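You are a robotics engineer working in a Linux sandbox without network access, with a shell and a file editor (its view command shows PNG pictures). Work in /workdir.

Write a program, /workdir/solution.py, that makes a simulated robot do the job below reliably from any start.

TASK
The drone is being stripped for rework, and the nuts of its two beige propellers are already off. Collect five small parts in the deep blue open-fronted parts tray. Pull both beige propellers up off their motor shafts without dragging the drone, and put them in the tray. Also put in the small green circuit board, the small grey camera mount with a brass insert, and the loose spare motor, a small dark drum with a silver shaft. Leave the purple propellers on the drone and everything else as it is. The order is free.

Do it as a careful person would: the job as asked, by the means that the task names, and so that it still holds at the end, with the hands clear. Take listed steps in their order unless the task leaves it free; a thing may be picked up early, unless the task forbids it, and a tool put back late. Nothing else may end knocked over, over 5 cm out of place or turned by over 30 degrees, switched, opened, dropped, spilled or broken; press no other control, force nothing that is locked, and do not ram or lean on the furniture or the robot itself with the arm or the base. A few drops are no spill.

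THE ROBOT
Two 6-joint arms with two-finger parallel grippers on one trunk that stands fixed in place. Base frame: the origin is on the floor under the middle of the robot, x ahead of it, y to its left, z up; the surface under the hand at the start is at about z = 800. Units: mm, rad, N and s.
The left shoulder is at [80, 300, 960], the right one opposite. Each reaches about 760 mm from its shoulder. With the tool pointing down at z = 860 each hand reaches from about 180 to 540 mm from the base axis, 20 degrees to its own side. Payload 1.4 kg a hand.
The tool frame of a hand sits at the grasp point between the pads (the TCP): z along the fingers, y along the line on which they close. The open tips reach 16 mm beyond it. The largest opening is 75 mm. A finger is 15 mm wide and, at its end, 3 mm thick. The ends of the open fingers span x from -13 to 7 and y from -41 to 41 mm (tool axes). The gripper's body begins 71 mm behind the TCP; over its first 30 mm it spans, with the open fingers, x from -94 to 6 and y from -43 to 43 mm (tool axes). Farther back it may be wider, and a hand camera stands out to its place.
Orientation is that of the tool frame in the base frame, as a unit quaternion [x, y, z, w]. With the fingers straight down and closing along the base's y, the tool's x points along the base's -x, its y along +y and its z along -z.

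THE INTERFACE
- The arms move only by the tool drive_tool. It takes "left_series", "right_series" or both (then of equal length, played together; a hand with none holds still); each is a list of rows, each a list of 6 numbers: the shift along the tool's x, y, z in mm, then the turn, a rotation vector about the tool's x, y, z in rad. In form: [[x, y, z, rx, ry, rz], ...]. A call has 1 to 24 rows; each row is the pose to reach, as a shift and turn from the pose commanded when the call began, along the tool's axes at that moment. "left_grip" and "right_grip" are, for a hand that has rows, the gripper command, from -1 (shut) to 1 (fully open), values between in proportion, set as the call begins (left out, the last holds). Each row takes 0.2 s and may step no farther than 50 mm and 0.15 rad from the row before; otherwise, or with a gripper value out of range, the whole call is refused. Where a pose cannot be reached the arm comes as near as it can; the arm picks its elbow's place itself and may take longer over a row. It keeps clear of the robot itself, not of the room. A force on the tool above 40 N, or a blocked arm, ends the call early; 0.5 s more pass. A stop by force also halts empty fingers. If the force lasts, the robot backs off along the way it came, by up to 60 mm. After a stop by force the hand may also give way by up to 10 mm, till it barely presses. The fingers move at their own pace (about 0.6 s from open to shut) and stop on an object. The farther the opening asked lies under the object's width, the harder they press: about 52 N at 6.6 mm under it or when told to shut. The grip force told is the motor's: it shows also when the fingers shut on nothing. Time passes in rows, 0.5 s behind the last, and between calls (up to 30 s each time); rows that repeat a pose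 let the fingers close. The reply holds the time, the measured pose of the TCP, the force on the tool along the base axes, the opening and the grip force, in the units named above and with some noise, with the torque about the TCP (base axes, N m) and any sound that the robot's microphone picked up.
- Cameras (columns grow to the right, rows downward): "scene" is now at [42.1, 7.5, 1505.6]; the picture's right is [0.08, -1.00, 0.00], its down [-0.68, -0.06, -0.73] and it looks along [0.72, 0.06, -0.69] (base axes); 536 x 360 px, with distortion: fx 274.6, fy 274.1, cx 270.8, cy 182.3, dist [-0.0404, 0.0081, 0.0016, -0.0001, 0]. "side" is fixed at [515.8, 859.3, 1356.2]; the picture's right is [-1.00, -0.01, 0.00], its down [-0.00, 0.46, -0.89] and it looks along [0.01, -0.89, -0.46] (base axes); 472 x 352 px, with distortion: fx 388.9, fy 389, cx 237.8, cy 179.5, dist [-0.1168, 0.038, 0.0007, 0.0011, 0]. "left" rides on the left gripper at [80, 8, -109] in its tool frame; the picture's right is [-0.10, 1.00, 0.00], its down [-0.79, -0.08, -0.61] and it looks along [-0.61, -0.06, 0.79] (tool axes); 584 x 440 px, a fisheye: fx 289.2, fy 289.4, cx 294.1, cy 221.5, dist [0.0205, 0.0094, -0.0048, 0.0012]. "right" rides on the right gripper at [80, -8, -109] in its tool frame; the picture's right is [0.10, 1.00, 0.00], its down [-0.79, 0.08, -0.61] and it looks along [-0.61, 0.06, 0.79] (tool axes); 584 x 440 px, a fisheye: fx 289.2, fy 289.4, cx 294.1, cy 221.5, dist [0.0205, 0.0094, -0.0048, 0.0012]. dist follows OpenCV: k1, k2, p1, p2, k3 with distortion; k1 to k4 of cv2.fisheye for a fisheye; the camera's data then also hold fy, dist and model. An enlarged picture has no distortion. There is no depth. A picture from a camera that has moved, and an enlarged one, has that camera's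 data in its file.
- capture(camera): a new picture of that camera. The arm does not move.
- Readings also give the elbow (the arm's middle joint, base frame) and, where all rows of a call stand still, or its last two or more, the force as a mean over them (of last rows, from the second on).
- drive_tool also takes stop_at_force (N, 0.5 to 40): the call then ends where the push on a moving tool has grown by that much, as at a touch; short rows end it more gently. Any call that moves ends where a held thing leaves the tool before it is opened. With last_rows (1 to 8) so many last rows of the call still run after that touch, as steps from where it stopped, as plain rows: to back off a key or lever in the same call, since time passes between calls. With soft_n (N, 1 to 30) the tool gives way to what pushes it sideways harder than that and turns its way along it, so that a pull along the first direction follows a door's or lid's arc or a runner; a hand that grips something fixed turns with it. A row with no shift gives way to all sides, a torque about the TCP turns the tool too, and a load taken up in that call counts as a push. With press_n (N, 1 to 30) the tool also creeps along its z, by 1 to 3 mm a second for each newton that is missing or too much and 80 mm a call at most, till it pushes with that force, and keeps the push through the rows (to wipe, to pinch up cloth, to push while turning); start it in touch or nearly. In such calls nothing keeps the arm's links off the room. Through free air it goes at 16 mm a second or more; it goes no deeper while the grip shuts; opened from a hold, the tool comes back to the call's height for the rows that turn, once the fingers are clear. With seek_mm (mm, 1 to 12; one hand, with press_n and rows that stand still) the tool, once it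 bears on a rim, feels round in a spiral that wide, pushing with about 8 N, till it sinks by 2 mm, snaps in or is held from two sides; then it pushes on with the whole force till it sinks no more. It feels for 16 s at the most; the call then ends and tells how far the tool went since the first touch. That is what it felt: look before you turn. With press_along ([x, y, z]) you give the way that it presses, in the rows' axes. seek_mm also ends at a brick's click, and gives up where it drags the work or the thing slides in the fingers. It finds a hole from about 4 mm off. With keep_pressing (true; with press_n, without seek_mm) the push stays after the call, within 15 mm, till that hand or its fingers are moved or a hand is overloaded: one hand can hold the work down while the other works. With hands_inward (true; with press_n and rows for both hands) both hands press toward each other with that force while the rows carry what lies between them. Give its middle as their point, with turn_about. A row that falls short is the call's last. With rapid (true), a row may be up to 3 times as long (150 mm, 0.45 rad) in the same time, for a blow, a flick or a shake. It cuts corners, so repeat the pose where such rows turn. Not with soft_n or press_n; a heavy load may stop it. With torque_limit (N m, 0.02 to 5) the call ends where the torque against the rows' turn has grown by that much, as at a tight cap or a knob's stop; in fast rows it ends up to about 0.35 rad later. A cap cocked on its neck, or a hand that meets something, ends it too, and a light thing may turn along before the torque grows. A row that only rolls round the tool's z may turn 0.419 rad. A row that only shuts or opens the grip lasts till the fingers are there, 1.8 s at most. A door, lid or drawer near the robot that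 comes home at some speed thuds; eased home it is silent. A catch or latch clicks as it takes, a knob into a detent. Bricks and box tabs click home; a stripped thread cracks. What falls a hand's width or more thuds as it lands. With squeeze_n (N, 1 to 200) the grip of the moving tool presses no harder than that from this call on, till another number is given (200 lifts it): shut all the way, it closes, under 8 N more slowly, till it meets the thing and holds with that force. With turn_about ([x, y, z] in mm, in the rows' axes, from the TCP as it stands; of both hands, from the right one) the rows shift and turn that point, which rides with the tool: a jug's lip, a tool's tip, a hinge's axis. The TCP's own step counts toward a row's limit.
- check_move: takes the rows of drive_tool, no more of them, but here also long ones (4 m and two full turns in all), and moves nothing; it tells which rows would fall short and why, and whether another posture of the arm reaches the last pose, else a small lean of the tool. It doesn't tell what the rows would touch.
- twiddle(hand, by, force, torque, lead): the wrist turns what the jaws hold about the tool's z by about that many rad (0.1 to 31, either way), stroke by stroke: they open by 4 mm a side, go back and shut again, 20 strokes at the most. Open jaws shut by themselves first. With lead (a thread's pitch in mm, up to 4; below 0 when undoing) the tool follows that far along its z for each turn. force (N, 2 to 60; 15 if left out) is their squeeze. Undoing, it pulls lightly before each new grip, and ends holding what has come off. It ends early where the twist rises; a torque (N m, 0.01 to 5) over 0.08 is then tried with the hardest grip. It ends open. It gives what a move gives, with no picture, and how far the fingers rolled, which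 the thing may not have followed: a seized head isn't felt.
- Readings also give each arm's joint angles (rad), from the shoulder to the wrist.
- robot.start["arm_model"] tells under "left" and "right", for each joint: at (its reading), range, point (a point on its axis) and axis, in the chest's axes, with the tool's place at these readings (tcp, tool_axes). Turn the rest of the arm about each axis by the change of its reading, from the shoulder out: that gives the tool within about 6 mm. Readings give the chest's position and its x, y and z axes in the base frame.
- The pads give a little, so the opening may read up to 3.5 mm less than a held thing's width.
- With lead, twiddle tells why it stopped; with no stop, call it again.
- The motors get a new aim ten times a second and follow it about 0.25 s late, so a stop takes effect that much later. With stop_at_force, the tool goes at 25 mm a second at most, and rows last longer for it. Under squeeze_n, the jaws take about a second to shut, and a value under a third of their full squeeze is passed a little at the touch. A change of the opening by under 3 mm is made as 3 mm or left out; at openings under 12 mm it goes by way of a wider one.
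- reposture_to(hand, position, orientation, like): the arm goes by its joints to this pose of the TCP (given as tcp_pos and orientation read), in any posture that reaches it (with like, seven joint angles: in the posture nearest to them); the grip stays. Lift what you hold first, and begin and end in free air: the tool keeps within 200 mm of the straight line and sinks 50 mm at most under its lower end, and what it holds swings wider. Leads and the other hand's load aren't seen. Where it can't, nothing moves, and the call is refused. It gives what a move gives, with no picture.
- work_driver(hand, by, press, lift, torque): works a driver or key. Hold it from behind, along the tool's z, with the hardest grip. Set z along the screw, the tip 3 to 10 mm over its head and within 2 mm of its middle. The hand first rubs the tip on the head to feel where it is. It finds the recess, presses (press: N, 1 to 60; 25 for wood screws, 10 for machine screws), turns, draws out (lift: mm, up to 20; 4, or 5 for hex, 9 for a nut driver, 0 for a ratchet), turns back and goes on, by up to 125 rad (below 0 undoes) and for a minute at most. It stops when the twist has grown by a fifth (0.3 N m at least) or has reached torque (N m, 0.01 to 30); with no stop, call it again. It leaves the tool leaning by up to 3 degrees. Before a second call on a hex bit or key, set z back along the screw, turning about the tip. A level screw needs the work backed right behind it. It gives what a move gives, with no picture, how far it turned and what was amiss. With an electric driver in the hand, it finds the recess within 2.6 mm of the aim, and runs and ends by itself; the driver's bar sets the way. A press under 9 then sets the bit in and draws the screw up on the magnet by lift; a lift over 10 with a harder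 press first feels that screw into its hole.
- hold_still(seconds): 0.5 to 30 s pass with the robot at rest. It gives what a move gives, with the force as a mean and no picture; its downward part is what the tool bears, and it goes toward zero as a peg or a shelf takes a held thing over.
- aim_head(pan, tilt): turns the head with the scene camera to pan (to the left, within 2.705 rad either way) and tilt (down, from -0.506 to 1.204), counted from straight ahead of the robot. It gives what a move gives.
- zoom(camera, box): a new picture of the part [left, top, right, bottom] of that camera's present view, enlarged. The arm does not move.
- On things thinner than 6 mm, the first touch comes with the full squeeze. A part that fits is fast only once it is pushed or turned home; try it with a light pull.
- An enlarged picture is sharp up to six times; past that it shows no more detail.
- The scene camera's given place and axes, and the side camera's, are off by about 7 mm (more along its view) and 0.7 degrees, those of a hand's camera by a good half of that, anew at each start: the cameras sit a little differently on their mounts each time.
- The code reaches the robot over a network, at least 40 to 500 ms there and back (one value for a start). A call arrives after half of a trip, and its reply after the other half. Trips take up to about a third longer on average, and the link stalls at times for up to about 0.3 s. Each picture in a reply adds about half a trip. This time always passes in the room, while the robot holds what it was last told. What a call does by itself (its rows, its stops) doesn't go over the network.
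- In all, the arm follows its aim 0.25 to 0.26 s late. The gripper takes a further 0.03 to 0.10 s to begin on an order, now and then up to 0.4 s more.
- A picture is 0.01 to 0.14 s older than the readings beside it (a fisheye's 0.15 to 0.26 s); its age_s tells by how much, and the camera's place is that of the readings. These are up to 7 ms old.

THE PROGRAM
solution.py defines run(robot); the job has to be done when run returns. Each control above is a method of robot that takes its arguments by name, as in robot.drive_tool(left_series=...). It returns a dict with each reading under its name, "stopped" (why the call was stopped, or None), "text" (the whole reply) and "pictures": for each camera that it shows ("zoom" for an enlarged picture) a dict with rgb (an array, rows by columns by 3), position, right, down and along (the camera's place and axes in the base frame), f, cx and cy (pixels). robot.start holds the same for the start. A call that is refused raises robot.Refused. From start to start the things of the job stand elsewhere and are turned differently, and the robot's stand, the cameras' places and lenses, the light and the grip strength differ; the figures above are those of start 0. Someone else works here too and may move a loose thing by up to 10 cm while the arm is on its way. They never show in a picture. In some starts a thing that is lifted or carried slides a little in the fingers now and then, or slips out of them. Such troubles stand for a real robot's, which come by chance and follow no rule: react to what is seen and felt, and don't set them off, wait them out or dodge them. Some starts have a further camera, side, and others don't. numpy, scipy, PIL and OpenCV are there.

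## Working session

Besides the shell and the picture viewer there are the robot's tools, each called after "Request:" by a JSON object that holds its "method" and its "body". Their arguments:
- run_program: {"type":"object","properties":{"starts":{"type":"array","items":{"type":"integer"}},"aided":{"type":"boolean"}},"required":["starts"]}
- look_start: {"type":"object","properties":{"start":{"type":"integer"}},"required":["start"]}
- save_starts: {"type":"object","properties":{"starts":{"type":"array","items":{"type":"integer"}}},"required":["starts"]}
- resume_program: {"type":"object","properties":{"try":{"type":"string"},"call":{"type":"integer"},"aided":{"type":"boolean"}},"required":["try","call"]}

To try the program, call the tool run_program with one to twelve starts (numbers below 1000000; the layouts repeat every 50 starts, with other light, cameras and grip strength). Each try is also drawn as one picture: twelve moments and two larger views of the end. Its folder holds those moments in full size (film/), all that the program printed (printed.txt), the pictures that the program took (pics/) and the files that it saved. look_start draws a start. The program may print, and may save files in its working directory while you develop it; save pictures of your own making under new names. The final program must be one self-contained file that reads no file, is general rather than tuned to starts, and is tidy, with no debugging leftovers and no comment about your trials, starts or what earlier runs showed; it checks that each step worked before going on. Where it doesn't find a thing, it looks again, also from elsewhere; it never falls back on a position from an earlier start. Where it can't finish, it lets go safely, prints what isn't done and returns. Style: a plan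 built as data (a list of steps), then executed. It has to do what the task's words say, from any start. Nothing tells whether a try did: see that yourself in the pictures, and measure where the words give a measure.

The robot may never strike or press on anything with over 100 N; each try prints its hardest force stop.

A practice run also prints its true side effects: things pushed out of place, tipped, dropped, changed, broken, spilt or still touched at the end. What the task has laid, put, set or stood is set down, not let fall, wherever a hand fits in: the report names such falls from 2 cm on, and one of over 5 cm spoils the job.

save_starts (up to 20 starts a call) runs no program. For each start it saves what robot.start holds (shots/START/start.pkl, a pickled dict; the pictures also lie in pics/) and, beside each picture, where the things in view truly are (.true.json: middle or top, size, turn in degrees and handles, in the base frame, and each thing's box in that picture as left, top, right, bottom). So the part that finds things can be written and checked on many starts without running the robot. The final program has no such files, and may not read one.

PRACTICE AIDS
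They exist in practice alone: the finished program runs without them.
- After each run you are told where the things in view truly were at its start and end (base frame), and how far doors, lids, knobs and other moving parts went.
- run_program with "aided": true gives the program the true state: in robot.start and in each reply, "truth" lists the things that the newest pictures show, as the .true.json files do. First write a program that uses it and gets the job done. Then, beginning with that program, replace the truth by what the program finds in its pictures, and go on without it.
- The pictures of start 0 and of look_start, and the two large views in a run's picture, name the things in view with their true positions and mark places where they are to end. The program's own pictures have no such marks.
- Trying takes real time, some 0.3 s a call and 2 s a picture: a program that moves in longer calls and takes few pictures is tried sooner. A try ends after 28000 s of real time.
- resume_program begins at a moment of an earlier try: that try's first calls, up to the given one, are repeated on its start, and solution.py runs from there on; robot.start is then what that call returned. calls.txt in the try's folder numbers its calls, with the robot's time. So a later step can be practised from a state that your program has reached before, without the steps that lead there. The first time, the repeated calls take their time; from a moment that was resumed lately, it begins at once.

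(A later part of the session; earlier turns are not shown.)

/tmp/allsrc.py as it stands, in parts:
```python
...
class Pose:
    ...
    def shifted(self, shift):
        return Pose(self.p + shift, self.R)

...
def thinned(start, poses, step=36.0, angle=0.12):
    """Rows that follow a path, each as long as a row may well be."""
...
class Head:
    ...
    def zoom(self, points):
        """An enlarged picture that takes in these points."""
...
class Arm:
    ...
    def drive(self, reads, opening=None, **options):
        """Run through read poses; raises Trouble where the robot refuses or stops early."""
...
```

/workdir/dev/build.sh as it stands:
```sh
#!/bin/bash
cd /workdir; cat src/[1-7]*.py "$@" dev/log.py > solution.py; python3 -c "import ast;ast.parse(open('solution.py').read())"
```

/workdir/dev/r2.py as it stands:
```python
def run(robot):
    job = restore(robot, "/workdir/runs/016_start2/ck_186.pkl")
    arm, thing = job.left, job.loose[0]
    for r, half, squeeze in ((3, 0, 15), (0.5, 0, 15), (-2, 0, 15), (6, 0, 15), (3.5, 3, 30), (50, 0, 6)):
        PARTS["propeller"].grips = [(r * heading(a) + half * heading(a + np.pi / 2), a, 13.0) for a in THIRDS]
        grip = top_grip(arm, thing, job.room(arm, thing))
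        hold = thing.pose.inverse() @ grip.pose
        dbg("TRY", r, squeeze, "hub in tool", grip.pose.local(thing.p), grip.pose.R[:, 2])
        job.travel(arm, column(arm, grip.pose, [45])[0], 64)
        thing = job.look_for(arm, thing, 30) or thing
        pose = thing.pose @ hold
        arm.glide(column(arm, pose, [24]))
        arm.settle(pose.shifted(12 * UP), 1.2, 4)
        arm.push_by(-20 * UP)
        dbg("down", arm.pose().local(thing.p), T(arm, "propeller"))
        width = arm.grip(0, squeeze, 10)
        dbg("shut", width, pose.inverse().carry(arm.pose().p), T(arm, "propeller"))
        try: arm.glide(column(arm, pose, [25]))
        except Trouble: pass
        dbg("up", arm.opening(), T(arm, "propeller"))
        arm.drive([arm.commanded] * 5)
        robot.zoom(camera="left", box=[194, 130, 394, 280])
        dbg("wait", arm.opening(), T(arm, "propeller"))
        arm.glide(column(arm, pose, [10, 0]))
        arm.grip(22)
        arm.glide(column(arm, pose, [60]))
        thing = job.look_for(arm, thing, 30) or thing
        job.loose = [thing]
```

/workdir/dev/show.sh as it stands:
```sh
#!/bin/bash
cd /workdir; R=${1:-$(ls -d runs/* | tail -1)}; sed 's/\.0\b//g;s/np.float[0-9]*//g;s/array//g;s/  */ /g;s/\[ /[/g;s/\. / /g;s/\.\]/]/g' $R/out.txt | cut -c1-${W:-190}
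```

View /workdir/view/g.png

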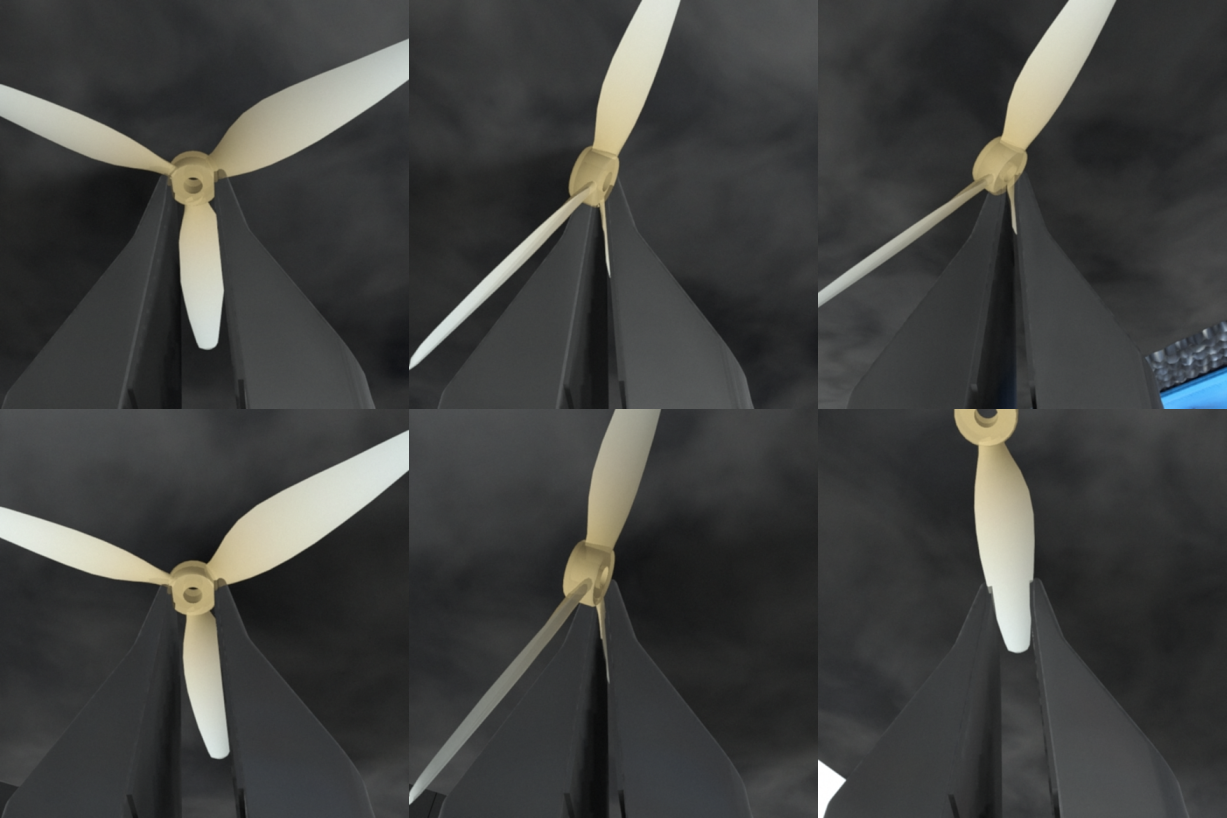

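```bash
cd /workdir && python3 - <<'E'
s=open('/workdir/dev/r2.py').read()
s=s.replace("((3, 0, 15), (0.5, 0, 15), (-2, 0, 15), (6, 0, 15), (3.5, 3, 30), (50, 0, 6))","((50, 4, 25), (42, -4, 10), (34, 3, 10), (57, -3, 10), (42, 0, 40))")
s=s.replace("[45])[0], 64)","[45])[0], 36)")
s=s.replace('''        arm.drive([arm.commanded] * 5)
''','''        c = arm.commanded
        try: arm.drive(thinned(c, [c.shifted([0, 0, 60]), c.shifted([-80, 0, 60]), c.shifted([-80, -80, 60]), c.shifted([0, 0, 60]), c.shifted([0, 0, 20])]))
        except Trouble: pass
''').replace('''        robot.zoom(camera="left", box=[194, 130, 394, 280])
''','')
open('/workdir/dev/r2.py','w').write(s)
E
dev/build.sh dev/r2.py
```

```text
(no output)
```

Request:
{"method": "resume_program", "body": {"try": "016_start2", "call": 186, "aided": true}}

```text
start 2: the program crashed; ended at 351 s after 23 calls; force stops 0; side effects: prop fl is still touched; propeller was let fall 4 cm into its place; picture: runs/019_start2/film.png
truly, at the start (base frame, mm): propeller middle [666.0, 68.0, 842.0], turned -90.0 degrees; parts bin middle [402.0, 288.0, 862.0], turned -180.0 degrees; propeller middle [646.0, -124.0, 842.0], turned -90.0 degrees; spare motor middle [427.0, 141.0, 802.0], turned -48.0 degrees; circuit board middle [497.0, 70.0, 801.0], turned 24.0 degrees; printed camera mount middle [367.0, 83.0, 807.0], turned 110.0 degrees; spare motor's bell middle [427.0, 141.0, 811.0], turned to -0.0 degrees (shut 0.0, open 360.0); brass insert middle [367.0, 83.0, 817.0], slid to 0.0 (shut 0.0, open 5.0); circuit board middle [600.0, 390.0, 806.0], turned -82.0 degrees; solder reel middle [695.0, 270.0, 843.0], turned to -0.0 degrees (shut 0.0, open 360.0); solder dispenser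 middle [686.0, 270.0, 829.0], turned -90.0 degrees; front left motor middle [648.0, -111.0, 831.0], turned to 0.0 degrees (shut 0.0, open 360.0); battery pack middle [610.0, 550.0, 824.0], turned -90.0 degrees; front right motor middle [653.0, 70.0, 831.0], turned to 0.0 degrees (shut 0.0, open 360.0); battery checker middle [750.0, 390.0, 817.0], turned -86.0 degrees; black wire of the red pack middle [613.0, 625.0, 817.0]
truly, at the end (base frame, mm): propeller middle [667.0, 69.0, 842.0], turned -85.0 degrees; parts bin middle [402.0, 288.0, 862.0], turned -180.0 degrees; propeller middle [438.0, -39.0, 804.0], turned -44.0 degrees; printed camera mount middle [401.0, 272.0, 811.0], turned 2.0 degrees; front right motor middle [654.0, 70.0, 831.0], turned to 6.1 degrees (shut 0.0, open 360.0); spare motor's bell middle [399.0, 227.0, 815.0], turned to 0.7 degrees (shut 0.0, open 360.0); front left motor middle [646.0, -111.0, 831.0], turned to 9.8 degrees (shut 0.0, open 360.0); racing drone middle [718.0, -23.0, 853.0], turned 116.0 degrees; front battery strap middle [741.0, -24.0, 865.0], turned to -0.0 degrees (shut -12.0, open 35.0); silicone work mat middle [748.0, -25.0, 808.0], turned -90.0 degrees; rear battery strap middle [766.0, -19.0, 865.0], turned to -0.0 degrees (shut -12.0, open 35.0); rear right motor middle [790.0, 64.0, 831.0], turned to -0.0 degrees (shut 0.0, open 360.0); propeller middle [798.0, 71.0, 842.0], turned -91.0 degrees; propeller nut middle [790.0, 64.0, 849.0], turned -91.0 degrees; solder dispenser middle [686.0, 270.0, 829.0], turned -90.0 degrees; solder reel middle [695.0, 270.0, 843.0], turned to -0.0 degrees (shut 0.0, open 360.0)
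truly, parts that move: spare motor's bell turns from 0 (shut) to 360 (open) degrees: -0 at the start, -0 to 0.7 on the way, 0.7 at the end; brass insert slides from 0 (shut) to 5 (open) mm: 0 at the start, 0 to 0 on the way, 0 at the end; solder reel turns from 0 (shut) to 360 (open) degrees: -0 at the start, -0 to -0 on the way, -0 at the end; front left motor turns from 0 (shut) to 360 (open) degrees: 0 at the start, 0 to 9.8 on the way, 9.8 at the end; front right motor turns from 0 (shut) to 360 (open) degrees: 0 at the start, 0 to 6.1 on the way, 6.1 at the end; front battery strap turns from -12 (shut) to 35 (open) degrees: -0 at the start, -0 to -0 on the way, -0 at the end; rear battery strap turns from -12 (shut) to 35 (open) degrees: -0 at the start, -0 to -0 on the way, -0 at the end; rear right motor turns from 0 (shut) to 360 (open) degrees: -0 at the start, -0 to -0 on the way, -0 at the end
Traceback (most recent call last):
  File "solution.py", line 1447, in run
    try: _run(Logged(robot))
         ~~~~^^^^^^^^^^^^^^^
  File "solution.py", line 1413, in run
    width = arm.grip(0, squeeze, 10)
  File "solution.py", line 482, in grip
    self.drive([self.commanded] * rows, opening, squeeze_n=float(squeeze))
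    ~~~~~~~~~~^^^^^^^^^^^^^^^^^^^^^^^^^^^^^^^^^^^^^^^^^^^^^^^^^^^^^^^^^^^^
  File "solution.py", line 458, in drive
    raise Trouble(self.reply["stopped"])
<run_path>.Trouble: stopped in row 3 (left hand): the held thing left the tool; the commanded pose is now the measured one
```

```bash
cd /workdir; dev/show.sh | grep -v 'fix\|seen' | cut -c1-120
```

```text
[0] TRY 50 25 hub in tool [49.9 -4 16 ] [0 0 -1]
[6] down [49.2 -3.3 15.5] T[420, -26, 804, -67, 0]
[7] shut 0.3 [1.1 -0 0.4] T[413, -18, 847, -55, 75]
[8] up 0.3 T[412, -17, 857, -53, 73]
[9] wait 0.3 T[415, -22, 886, -55, 75]
[14] TRY 42 10 hub in tool [40.4 4 21.6] [-0 -0.1 -1 ]
[22] down [40 8.6 21.1] T[431, -36, 804, -44, 0]
[23] STOPPED stopped in row 3 (left hand): the held thing left the tool; the commanded pose is now the measured one
[23] TEXT stopped in row 3 (left hand): the held thing left the tool; the commanded pose is now the measured one
[23] Traceback (most recent call last):
 File "solution.py", line 1447, in run
 try: _run(Logged(robot))
 ~~~~^^^^^^^^^^^^^^^
 File "solution.py", line 1413, in run
 width = arm.grip(0, squeeze, 10)
 File "solution.py", line 482, in grip
 self.drive([self.commanded] * rows, opening, squeeze_n=float(squeeze))
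 ~~~~~~~~~~^^^^^^^^^^^^^^^^^^^^^^^^^^^^^^^^^^^^^^^^^^^^^^^^^^^^^^^^^^^^
 File "solution.py", line 458, in drive
 raise Trouble(self.reply["stopped"])
<run_path>.Trouble: stopped in row 3 (left hand): the held thing left the tool; the commanded pose is now the measured o
```

```bash
cd /workdir && wc -l src/* dev/* && cat src/10_base.py src/20_arm.py
```

```text
   357 src/10_base.py
   186 src/20_arm.py
   222 src/30_see.py
   126 src/40_room.py
   192 src/50_grasp.py
   114 src/60_job.py
   198 src/70_skills.py
     2 dev/build.sh
    39 dev/cam.py
    30 dev/ex1.py
    26 dev/ex2.py
    25 dev/ex3.py
    18 dev/ex4.py
    61 dev/ex5.py
    20 dev/ex6.py
    13 dev/ex7.py
    49 dev/explore_head.py
     9 dev/g_edge.py
    19 dev/g_face.py
    14 dev/g_hub.py
    13 dev/grid.py
    35 dev/kin.py
     8 dev/layouts.py
    22 dev/lib.py
    42 dev/log.py
    23 dev/mkck.py
     8 dev/mont.py
    13 dev/r1.py
    31 dev/r2.py
    47 dev/reg.py
    21 dev/replay.py
     2 dev/show.sh
    16 dev/summ.py
    19 dev/t1.py
    10 dev/t10.py
     4 dev/t11.py
    22 dev/t12.py
    19 dev/t13.py
    12 dev/t14.py
    11 dev/t15.py
    18 dev/t16.py
     4 dev/t17.py
     4 dev/t18.py
    22 dev/t19.py
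    15 dev/t2.py
    10 dev/t20.py
    13 dev/t21.py
     3 dev/t22.py
    22 dev/t3.py
    13 dev/t4.py
    26 dev/t5.py
    11 dev/t6.py
    23 dev/t7.py
    17 dev/t8.py
    13 dev/t9.py
  2312 total
"""Collect two beige propellers, a circuit board, a camera mount and a spare motor in the blue tray.

All places are kept in the frame of the head camera's map of the bench. A hand camera's picture is
matched against that map to tell where the hand truly is, since the motors' readings are off.
Units are mm, rad and N.
"""
import copy
import functools
import itertools
from dataclasses import dataclass, replace

import cv2
import numpy as np
from scipy.optimize import least_squares, minimize
from scipy.spatial.distance import cdist
from scipy.spatial.transform import Rotation

BENCH, FELT, FELT_SPECKLE = 800.0, 805.0, 0.035
UP = np.array([0.0, 0.0, 1.0])
FULL_OPENING = 75.0
WORK_AREA = (200, 900), (-500, 700)
rad = np.radians


class Trouble(Exception):
    """A step did not work; the plan may look again and retry it."""


# ---------------------------------------------------------------- geometry

def unit(v):
    return np.asarray(v, float) / np.linalg.norm(v)


def heading(angle):
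    return np.array([np.cos(angle), np.sin(angle), 0.0])


def wrap(angle, period=2 * np.pi):
    return (angle + period / 2) % period - period / 2


def turn(vector):
    return cv2.Rodrigues(np.asarray(vector, float))[0]


def turn_of(matrix):
    return Rotation.from_matrix(matrix).as_rotvec()


def tool_axes(yaw, lean=0.0, side_lean=0.0):
    """Fingers down with the camera behind them, leaning toward yaw and then to the side."""
    return turn(yaw * UP) @ turn([0, -lean, 0]) @ turn([side_lean, 0, 0]) @ np.diag([-1.0, 1.0, -1.0])


@dataclass
class Pose:
    p: np.ndarray
    R: np.ndarray

    def __matmul__(self, other):
        return Pose(self.p + self.R @ other.p, self.R @ other.R)

    def inverse(self):
        return Pose(-self.R.T @ self.p, self.R.T)

    def carry(self, points):
        return np.asarray(points, float) @ self.R.T + self.p

    def local(self, points):
        return (np.asarray(points, float) - self.p) @ self.R

    def hits(self, rays, z):
        """Where rays, given along the pose's own axes, meet a level."""
        rays = rays @ self.R.T
        return self.p + rays * ((z - self.p[2]) / rays[..., 2:])

    def shifted(self, shift):
        return Pose(self.p + shift, self.R)

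    def nudged(self, twist):
        """Shifted and turned (about its own origin) along the base axes."""
        return Pose(self.p + twist[:3], turn(twist[3:]) @ self.R)

    def twist_to(self, other):
        return np.r_[other.p - self.p, turn_of(other.R @ self.R.T)]

    def line_to(self, other, step=40.0, angle=0.12):
        twist = self.twist_to(other)
        count = int(max(1, np.ceil(np.linalg.norm(twist[:3]) / step), np.ceil(np.linalg.norm(twist[3:]) / angle)))
        return [self.nudged(twist * (i + 1) / count) for i in range(count)]


def thinned(start, poses, step=36.0, angle=0.12):
    """Rows that follow a path, each as long as a row may well be."""
    fine = [pose for a, b in zip([start] + poses, poses) for pose in a.line_to(b, step / 5, angle / 5)]
    rows = [start]
    for pose, following in zip(fine, fine[1:]):
        twist = rows[-1].twist_to(following)
        if np.linalg.norm(twist[:3]) > step or np.linalg.norm(twist[3:]) > angle:
            rows.append(pose)
    return rows[1:] + [fine[-1]]


# ---------------------------------------------------------------- pictures

class View:
    """A picture with its lens and its camera's pose."""

    def __init__(self, picture):
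        self.rgb = np.asarray(picture["rgb"])
        self.height, self.width = self.rgb.shape[:2]
        u, _, vt = np.linalg.svd(np.array([picture["right"], picture["down"], picture["along"]], float).T)
        self.pose = Pose(np.array(picture["position"], float), u @ vt)
        self.focal = np.array([picture["f"], picture.get("fy", picture["f"])])
        self.middle = np.array([picture["cx"], picture["cy"]])
        self.dist = np.array(picture.get("dist", np.zeros(5)), float)
        self.fisheye = picture.get("model") == "fisheye"
        self.usable = np.ones((self.height, self.width), bool)
        if self.fisheye:
            rows, columns = np.mgrid[:self.height, :self.width]
            self.usable = np.hypot(columns - self.middle[0], rows - self.middle[1]) < 1.08 * self.focal[0]

    def placed(self, pose):
        view = copy.copy(self)
        view.pose = pose
        return view

    def reduced(self, width):
        view, scale = copy.copy(self), width / self.width
        view.rgb = cv2.resize(self.rgb, None, fx=scale, fy=scale, interpolation=cv2.INTER_AREA)
        view.height, view.width = view.rgb.shape[:2]
        view.usable = cv2.resize(self.usable.astype(np.float32), (view.width, view.height), interpolation=cv2.INTER_AREA) > 0.99
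        view.focal, view.middle = self.focal * scale, (self.middle + 0.5) * scale - 0.5
        return view

    def _fisheye_gain(self, angle):
        k, a2 = self.dist, np.minimum(angle * angle, 2.5)
        return 1 + a2 * (k[0] + a2 * (k[1] + a2 * (k[2] + a2 * k[3])))

    def _project(self, local):
        x, y, z, k = local[..., 0], local[..., 1], local[..., 2], self.dist
        if self.fisheye:
            r = np.maximum(np.hypot(x, y), 1e-9)
            angle = np.arctan2(r, z)
            gain = angle * self._fisheye_gain(angle) / r
            a, b = x * gain, y * gain
        else:
            z = np.maximum(z, 1e-3)
            x, y = x / z, y / z
            r2 = np.minimum(x * x + y * y, 4.0)
            gain = 1 + r2 * (k[0] + r2 * (k[1] + r2 * k[4]))
            a = x * gain + 2 * k[2] * x * y + k[3] * (r2 + 2 * x * x)
            b = y * gain + k[2] * (r2 + 2 * y * y) + 2 * k[3] * x * y
        return np.stack([a, b], -1) * self.focal + self.middle

    def pixels(self, points):
        return self._project(self.pose.local(points))

    def local_rays(self, pixels):
        m = (np.asarray(pixels, float) - self.middle) / self.focal
        if self.fisheye:
            angle = r = np.maximum(np.linalg.norm(m, axis=-1, keepdims=True), 1e-9)
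            for _ in range(6):
                angle = r / self._fisheye_gain(angle)
            return np.concatenate([m / r * np.sin(angle), np.cos(angle)], -1)
        rays = np.concatenate([m, np.ones_like(m[..., :1])], -1)
        for _ in range(6):
            rays[..., :2] += (pixels - self._project(rays)) / self.focal
        return rays / np.linalg.norm(rays, axis=-1, keepdims=True)

    def on_level(self, pixels, z):
        return self.pose.hits(self.local_rays(pixels), z)

    def sample(self, image, points):
        """The image's values where a 2D array of points shows, and which of them are in sight."""
        uv = np.clip(self.pixels(points), -10, 5000).astype(np.float32)
        seen = cv2.remap(self.usable.astype(np.float32), uv[..., 0], uv[..., 1], cv2.INTER_LINEAR) > 0.99
        return cv2.remap(image.astype(np.float32), uv[..., 0], uv[..., 1], cv2.INTER_LINEAR), seen


def level_grid(x_range, y_range, z, cell):
    x, y = np.meshgrid(np.arange(*x_range, cell), np.arange(*y_range, cell), indexing="ij")
    return np.stack([x, y, np.full_like(x, z)], -1).astype(float)


def blur(image, sigma):
    return cv2.GaussianBlur(image.astype(np.float32), (0, 0), sigma)


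def top_view(rgb, grid, eye, seen=None):
    """Colours over a level grid, as the picture of a camera at eye that looks straight down."""
    cell, corner = grid[1, 0, 0] - grid[0, 0, 0], grid[-1, -1]
    view = View({"rgb": np.clip(rgb, 0, 255).astype(np.uint8)[::-1, ::-1].copy(), "position": eye,
                 "right": [0, -1, 0], "down": [-1, 0, 0], "along": [0, 0, -1], "f": (eye[2] - corner[2]) / cell,
                 "cx": (corner[1] - eye[1]) / cell, "cy": (corner[0] - eye[0]) / cell})
    if seen is not None:
        view.usable = seen[::-1, ::-1].copy()
    return view


class Head:
    """The head camera. It stays as it is aimed, so that all its pictures share one frame."""

    CELL = 0.8

    def __init__(self, robot):
        self.robot = robot
        robot.aim_head(pan=0.12, tilt=0.95)
        self.twist = np.zeros(6)
        self.wide = self.capture()

    def mend(self, twist):
        self.twist = twist
        self.wide = self.capture()

    def _view(self, picture):
        view = View(picture)
        return view.placed(view.pose.nudged(self.twist))

    def capture(self):
        return self._view(self.robot.capture(camera="scene")["pictures"]["scene"])

    def zoom(self, points):
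        """An enlarged picture that takes in these points."""
        size = np.array([self.wide.width, self.wide.height], float)
        pixels = np.clip(self.wide.pixels(points).reshape(-1, 2), 0, size)
        half = size / 2 * np.clip((np.ptp(pixels, axis=0) / size).max(), 1 / 6, 1)
        middle = np.clip((pixels.min(0) + pixels.max(0)) / 2, half, size - half)
        reply = self.robot.zoom(camera="scene", box=np.r_[middle - half, middle + half].tolist())
        return self._view(reply["pictures"]["zoom"])

    def close_up(self, point, radius):
        return self.zoom(point + radius * np.array([heading(a) for a in rad(np.arange(0, 360, 45))]))

    def survey(self):
        """Enlarged pictures of the whole bench, joined to one as if the camera looked straight down."""
        wide, grid = self.capture(), level_grid(*WORK_AREA, BENCH, self.CELL)
        rough, _ = wide.sample(wide.rgb, grid)
        total, weights = np.zeros_like(rough), np.zeros(grid.shape[:2], np.float32)
        for tile in (tile for band in np.array_split(grid, 2) for tile in np.array_split(band, 4, axis=1)):
            view = self.zoom(tile[::10, ::10])
            rgb, seen = view.sample(view.rgb, grid)
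            weight = np.minimum(cv2.distanceTransform(seen.astype(np.uint8), cv2.DIST_L2, 3), 40) ** 2
            gain = (rough[seen].mean(0) + 1) / (rgb[seen].mean(0) + 1) if seen.any() else 1
            total += rgb * gain * weight[..., None]
            weights += weight
        return top_view((total + 1e-3 * rough) / (weights[..., None] + 1e-3), grid, wide.pose.p)


@dataclass
class Fix:
    """A camera's pose, the information matrix of its fit, and the matched rays and bench points."""
    pose: Pose
    information: np.ndarray
    rays: np.ndarray
    points: np.ndarray


def true_seat(eye, fixes, ends, length):
    """The twist that mends the head camera's height and tilt, from hand-camera fixes and a known length."""
    def misfit(x):
        mended = eye.nudged(np.r_[0, 0, x[:3], 0])
        a, b = mended.hits(eye.local(ends), ends[0][2])
        misses = [(fix.pose.nudged(twist).hits(fix.rays, fix.points[:, 2:])
                   - mended.hits(eye.local(fix.points), fix.points[:, 2:]))[:, :2].ravel()
                  for fix, twist in zip(fixes, x[3:].reshape(-1, 6))]
        return np.concatenate([[20 * (np.linalg.norm(a - b) - length), x[0] / 15, x[1] / 0.012, x[2] / 0.012]] + misses)

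    scale = [1, 0.002, 0.002] + [1, 1, 1, 0.005, 0.005, 0.005] * len(fixes)
    return np.r_[0, 0, least_squares(misfit, np.zeros(len(scale)), x_scale=scale).x[:3], 0]


class BenchMap:
    """The bench top's mottling seen from straight above; tells where a hand camera really is."""

    CELL, PATCH = 1.5, 14

    def __init__(self, survey):
        self.grid = level_grid(*WORK_AREA, BENCH, self.CELL)
        light = np.log(survey.rgb.mean(-1) + 12)
        speckle, _ = survey.sample(blur(abs(blur(light, 1.0) - blur(light, 3.0)), 6.0), self.grid)
        self.grid[speckle > FELT_SPECKLE, 2] = FELT
        self.texture, self.known = self._flatten(survey)

    def _flatten(self, view, window=np.s_[:, :]):
        grid = self.grid[window]
        grey, seen = view.sample(blur(np.log(view.rgb.mean(-1) + 12), 0.7), grid)
        blue, _ = view.sample(blueness(view.rgb), grid)
        seen &= blue < 0.1
        fine, coarse = (blur(grey * seen, s) / (blur(seen, s) + 1e-6) for s in (1.0, 6.0))
        return (np.tanh((fine - coarse) / 0.08) * seen).astype(np.float32), seen

    def _matches(self, view, reach):
        """Bench points as the view places them, and where the map has the same patches."""
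        h, height = self.PATCH, view.pose.p[2] - BENCH
        near = np.linalg.norm(self.grid[..., :2] - view.pose.p[:2], axis=-1) < 3.2 * height + 60
        if height < 15 or not near.any():
            return np.zeros((0, 3)), np.zeros((0, 3))
        rows, columns = np.flatnonzero(near.any(1)), np.flatnonzero(near.any(0))
        window = np.s_[rows[0]:rows[-1] + 1, columns[0]:columns[-1] + 1]
        texture, seen = self._flatten(view, window)
        grid, padded = self.grid[window], np.pad(self.texture[window], reach)
        whole = cv2.erode((seen & (self.known & near)[window]).astype(np.uint8), np.ones((2 * h + 1, 2 * h + 1)),
                          borderValue=0)
        stride = int(np.clip(np.sqrt(whole.sum() / 500), 5, 16))
        here, there = [], []
        for i, j in np.argwhere(whole[::stride, ::stride]) * stride:
            score = cv2.matchTemplate(padded[i - h:i + h + 2 * reach + 1, j - h:j + h + 2 * reach + 1],
                                      texture[i - h:i + h + 1, j - h:j + h + 1], cv2.TM_CCOEFF_NORMED)
            _, best, _, (b, a) = cv2.minMaxLoc(score)
            if best > 0.55 and 0 < a < 2 * reach and 0 < b < 2 * reach:
                shift = [a + peak_offset(score[a - 1:a + 2, b]) - reach, b + peak_offset(score[a, b - 1:b + 2]) - reach, 0]
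                here.append(grid[i, j])
                there.append(grid[i, j] + self.CELL * np.array(shift))
        return np.array(here), np.array(there)

    def locate(self, view, reach=28):
        """Where the camera truly is, or None."""
        guess, twist = view.pose, np.zeros(6)
        for reach, tolerance in ((reach, 4.0), (6, 2.0), (3, 1.2)):
            here, there = self._matches(view, reach)
            if len(here) < 25:
                return None
            _, agree = cv2.findHomography(here[:, :2], there[:, :2], cv2.RANSAC, tolerance)
            agree = agree.ravel() > 0
            if agree.sum() < 20:
                return None
            rays, there = view.local_rays(view.pixels(here[agree])), there[agree]

            def misfit(twist):
                return np.r_[(guess.nudged(twist).hits(rays, there[:, 2:]) - there)[:, :2].ravel(), twist[:3] / 15, twist[3:] / 0.1]

            fit = least_squares(misfit, twist, loss="soft_l1", f_scale=0.7, x_scale=[1, 1, 1, 0.01, 0.01, 0.01])
            twist = fit.x
            view = view.placed(guess.nudged(twist))
        if agree.sum() < 0.25 * len(agree) or np.linalg.norm(twist[:3]) > 45 or np.linalg.norm(twist[3:]) > 0.2:
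            return None
        return Fix(view.pose, fit.jac.T @ fit.jac / 4.0, rays, there)


def peak_offset(three):
    return 0.5 * (three[0] - three[2]) / min(three[0] - 2 * three[1] + three[2], -1e-6)


def blueness(rgb):
    """1 on the tray and the work mat, which can both be moved."""
    r, _, b = np.moveaxis(blur(rgb, 1.5), -1, 0)
    return ((b - r > 0.4 * b) & (b - r > 20)).astype(np.float32)


def tray_colour(rgb):
    """1 where a pixel has the tray's deep blue, as opposed to the work mat's sky blue."""
    r, g, b = np.moveaxis(blur(rgb, 0.7), -1, 0)
    return ((b - r > 0.27 * b) & (b - r > 12) & (g - r < 0.44 * (b - r)) & (g - r > 0.02 * (b - r))).astype(np.float32)


# ---------------------------------------------------------------- the arms

UPPER_ARM, FOREARM, WRIST_LINK, ELBOW_BEND = 264.0, 252.24, 74.0, 0.2402
WRIST_TO_TCP = np.array([44.0, 0.0, 166.3])
JOINT_LOW = np.array([-2.4, -1.45, 0.62, -1.49, -1.45, -2.0])
JOINT_HIGH = np.array([2.4, 2.0, 2.95, 1.49, 1.45, 2.0])
FINGER_CORNER = np.array([6.5, 0.0, 15.5])
FINGER_BASE = 32.0


class Arm:
    """One arm. Poses are true ones, in the map's frame, unless their name says 'read'."""

    def __init__(self, robot, side):
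        self.robot, self.side = robot, side
        self.sign = 1.0 if side == "left" else -1.0
        self.root = np.array(robot.start["chest position"]) + [60.0, 300.0 * self.sign, 0.0]
        self.reply = robot.start
        self.commanded = self.read_pose()
        self.camera = self.commanded.inverse() @ View(robot.start["pictures"][side]).pose
        # Joint offsets (6) and the map's shift and turn (6), tracked by a Kalman filter.
        self.errors = np.zeros(12)
        self.covariance = np.diag(np.r_[rad([1.0, 1.0, 1.5, 3.0, 3.0, 3.0]), [10.0] * 3, [0.01] * 3] ** 2)
        self.partner, self.located = None, False

    # -- kinematics

    def links(self, q):
        """The tool's pose, and a point and the direction of each joint's axis."""
        R, p = np.eye(3), self.root.copy()
        points, axes = [], []
        offsets = ([0, 0, 0], [20, 0, 0], [0, 0, UPPER_ARM], [-60, 0, 245], [0, 0, WRIST_LINK], [0, 0, 0])
        for angle, offset, axis in zip(q, offsets, np.eye(3)[[2, 1, 1, 1, 0, 2]]):
            p = p + R @ offset
            points.append(p)
            axes.append(R @ axis)
            R = R @ turn(axis * angle)
        return Pose(p + R @ WRIST_TO_TCP, R), np.array(points), np.array(axes)

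    def joints(self, read):
        """Joint angles for a read pose; the elbow's goes below its limit where the pose is too far."""
        wrist = read.p - read.R @ WRIST_TO_TCP - self.root
        yaw = np.arctan2(wrist[1], wrist[0])
        m = turn(-yaw * UP) @ read.R
        pitch = wrap(np.arctan2(m[0, 2], m[2, 2]) - np.pi * 0.75) + np.pi * 0.75
        r = np.hypot(wrist[0], wrist[1]) - 20 - WRIST_LINK * np.sin(pitch)
        z = wrist[2] - WRIST_LINK * np.cos(pitch)
        bend = np.arccos(np.clip((r * r + z * z - UPPER_ARM ** 2 - FOREARM ** 2) / (2 * UPPER_ARM * FOREARM), -1, 1))
        shoulder = np.arctan2(r, z) - np.arctan2(FOREARM * np.sin(bend), UPPER_ARM + FOREARM * np.cos(bend))
        elbow = bend + ELBOW_BEND
        return np.array([yaw, shoulder, elbow, pitch - shoulder - elbow,
                         -np.arcsin(np.clip(m[1, 2], -1, 1)), np.arctan2(m[1, 0], m[1, 1])])

    def _error_matrix(self, read):
        _, points, axes = self.links(self.joints(read))
        return np.hstack([np.vstack([np.cross(axes, read.p - points).T, axes.T]), np.eye(6)])

    def as_true(self, read):
        return read.nudged(self._error_matrix(read) @ self.errors)

    def as_read(self, pose):
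        read = pose
        for _ in range(3):
            read = pose.nudged(-self._error_matrix(read) @ self.errors)
        return read

    def slack(self, read):
        """How far the nearest joint is from its limit; below zero the pose is out of reach."""
        q = self.joints(read)
        return min((q - JOINT_LOW).min(), (JOINT_HIGH - q).min())

    # -- readings

    def read_pose(self):
        return Pose(np.array(self.reply[self.side + "_tcp_pos"]),
                    Rotation.from_quat(self.reply[self.side + "_orientation"]).as_matrix())

    def pose(self):
        return self.as_true(self.read_pose())

    def opening(self):
        return self.reply[self.side + "_gripper_width"]

    # -- moving

    def drive(self, reads, opening=None, **options):
        """Run through read poses; raises Trouble where the robot refuses or stops early."""
        if opening is not None:
            options[self.side + "_grip"] = float(np.clip(2 * opening / FULL_OPENING - 1, -1, 1))
        for first in range(0, len(reads), 24):
            part = reads[first:first + 24]
            steps = [self.commanded.inverse() @ read for read in part]
            options[self.side + "_series"] = [np.r_[s.p, turn_of(s.R)].tolist() for s in steps]
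            try:
                self.reply = self.partner.reply = self.robot.drive_tool(**options)
            except self.robot.Refused as refusal:
                raise Trouble(f"a move was refused: {refusal}") from None
            self.commanded = part[-1]
            if self.reply["stopped"]:
                self.commanded = self.read_pose()
                raise Trouble(self.reply["stopped"])

    def push_by(self, shift, step=4.0):
        """Shift the aim, keeping whatever lead it has over the soft joints."""
        self.drive(self.commanded.line_to(self.commanded.shifted(shift), step))

    def glide(self, reads, step=14.0):
        """Pass through read poses, leading the soft joints on by what they lag at each."""
        for read in reads:
            aim = self.commanded.nudged(self.read_pose().twist_to(read))
            if np.linalg.norm(aim.p - read.p) > 30:
                raise Trouble(f"something holds the {self.side} hand back")
            self.drive(self.commanded.line_to(aim, step, 0.08))

    def settle(self, pose, within=1.5, tries=5):
        """Bring the hand to rest at the pose."""
        target = self.as_read(pose)
        for _ in range(tries):
            miss = self.read_pose().twist_to(target)
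            if np.linalg.norm(miss[:3]) < within and np.linalg.norm(miss[3:]) < 0.015:
                break
            self.glide([target], 6.0)

    def grip(self, opening, squeeze=200.0, rows=5):
        self.drive([self.commanded] * rows, opening, squeeze_n=float(squeeze))
        return self.opening()

    # -- the hand camera

    def look(self, load=None):
        return self.own_view(self.robot.capture(camera=self.side)["pictures"][self.side], load)

    def own_view(self, picture, load=None):
        """A picture of this hand's camera, placed where the hand is, with the hand and its load masked."""
        view = View(picture)
        own, half = view.placed(self.camera), self.opening() / 2
        finger = [(x, y, z) for x, z, thick in ((8, 17, 3), (-6, 17, 3), (8, -12, 9), (8, -58, 34), (8, -73, 34), (-97, -58, 34))
                  for y in (half - 1, half + thick)]
        body = [(x, y, z) for x, z in ((9, -62), (9, -95), (-15, -150), (-97, -62)) for y in (-46, 0, 46)]
        mask = np.zeros(view.usable.shape, np.uint8)
        for points in (np.array(finger), np.array(finger) * [1, -1, 1], body):
            cv2.fillConvexPoly(mask, cv2.convexHull(own.pixels(points).astype(np.int32)), 1)
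        for pixel in () if load is None else own.pixels(load[:, :3]).astype(int):
            cv2.circle(mask, pixel.tolist(), 14, 1, -1)
        view.usable = view.usable & (cv2.dilate(mask, np.ones((7, 7))) == 0)
        return view.placed(self.pose() @ self.camera)

    def calibrate_camera(self, view):
        """Find the camera's true seat on the hand from the open fingertips, dark before a light wall."""
        own, rays = view.placed(self.camera), []
        half = self.opening() / 2 + 1.9
        for side in (-1, 1):
            u, v = own.pixels(FINGER_CORNER + [0, side * half, 0]).astype(int)
            patch = cv2.resize(view.rgb[v - 30:v + 40, u - 35:u + 35].max(-1), None, fx=4, fy=4,
                               interpolation=cv2.INTER_CUBIC)
            light, dark = np.percentile(patch, [70, 2])
            _, labels, stats, _ = cv2.connectedComponentsWithStats((patch < 0.55 * light + 0.45 * dark).astype(np.uint8))
            finger = np.bincount(labels[-1], minlength=2)[1:].argmax() + 1
            if light < 1.8 * dark or len(stats) < 2 or not 8 < stats[finger, cv2.CC_STAT_TOP] < 230:
                return False
            rows, columns = np.nonzero(labels == finger)
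            tip = np.array([columns[rows <= rows.min() + 3].mean(), rows.min()])
            rays.append(self.camera.R @ own.local_rays((tip + 0.5) / 4 - 0.5 + [u - 35, v - 30]))
        ranges = np.linalg.lstsq(np.array([-rays[0], rays[1]]).T, [0, 2 * half, 0], rcond=None)[0]
        left, right = rays[0] * ranges[0], rays[1] * ranges[1]
        seat = FINGER_CORNER - (left + right) / 2
        if np.linalg.norm(right - left - [0, 2 * half, 0]) > 3.5 or np.linalg.norm(seat - self.camera.p) > 14:
            return False
        self.camera = Pose(seat, self.camera.R)
        return True

    def correct(self, fix):
        """Take in a measured pose of the hand camera."""
        read, seen = self.read_pose(), fix.pose @ self.camera.inverse()
        lever = np.eye(6)
        lever[:3, 3:] = np.cross(np.eye(3), seen.p - fix.pose.p).T
        noise = lever @ np.linalg.inv(fix.information) @ lever.T
        noise += np.diag(np.r_[[0.01 * max(seen.p[2] - BENCH, 30)] * 3, [0.003] * 3] ** 2)
        self.covariance += np.diag(np.r_[[0.002] * 3, [0.006] * 3, [1.0] * 3, [0.002] * 3] ** 2)
        H = self._error_matrix(read)
        gain = self.covariance @ H.T @ np.linalg.inv(H @ self.covariance @ H.T + noise)
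        self.errors += gain @ (read.twist_to(seen) - H @ self.errors)
        self.covariance -= gain @ H @ self.covariance
        self.located = True
```

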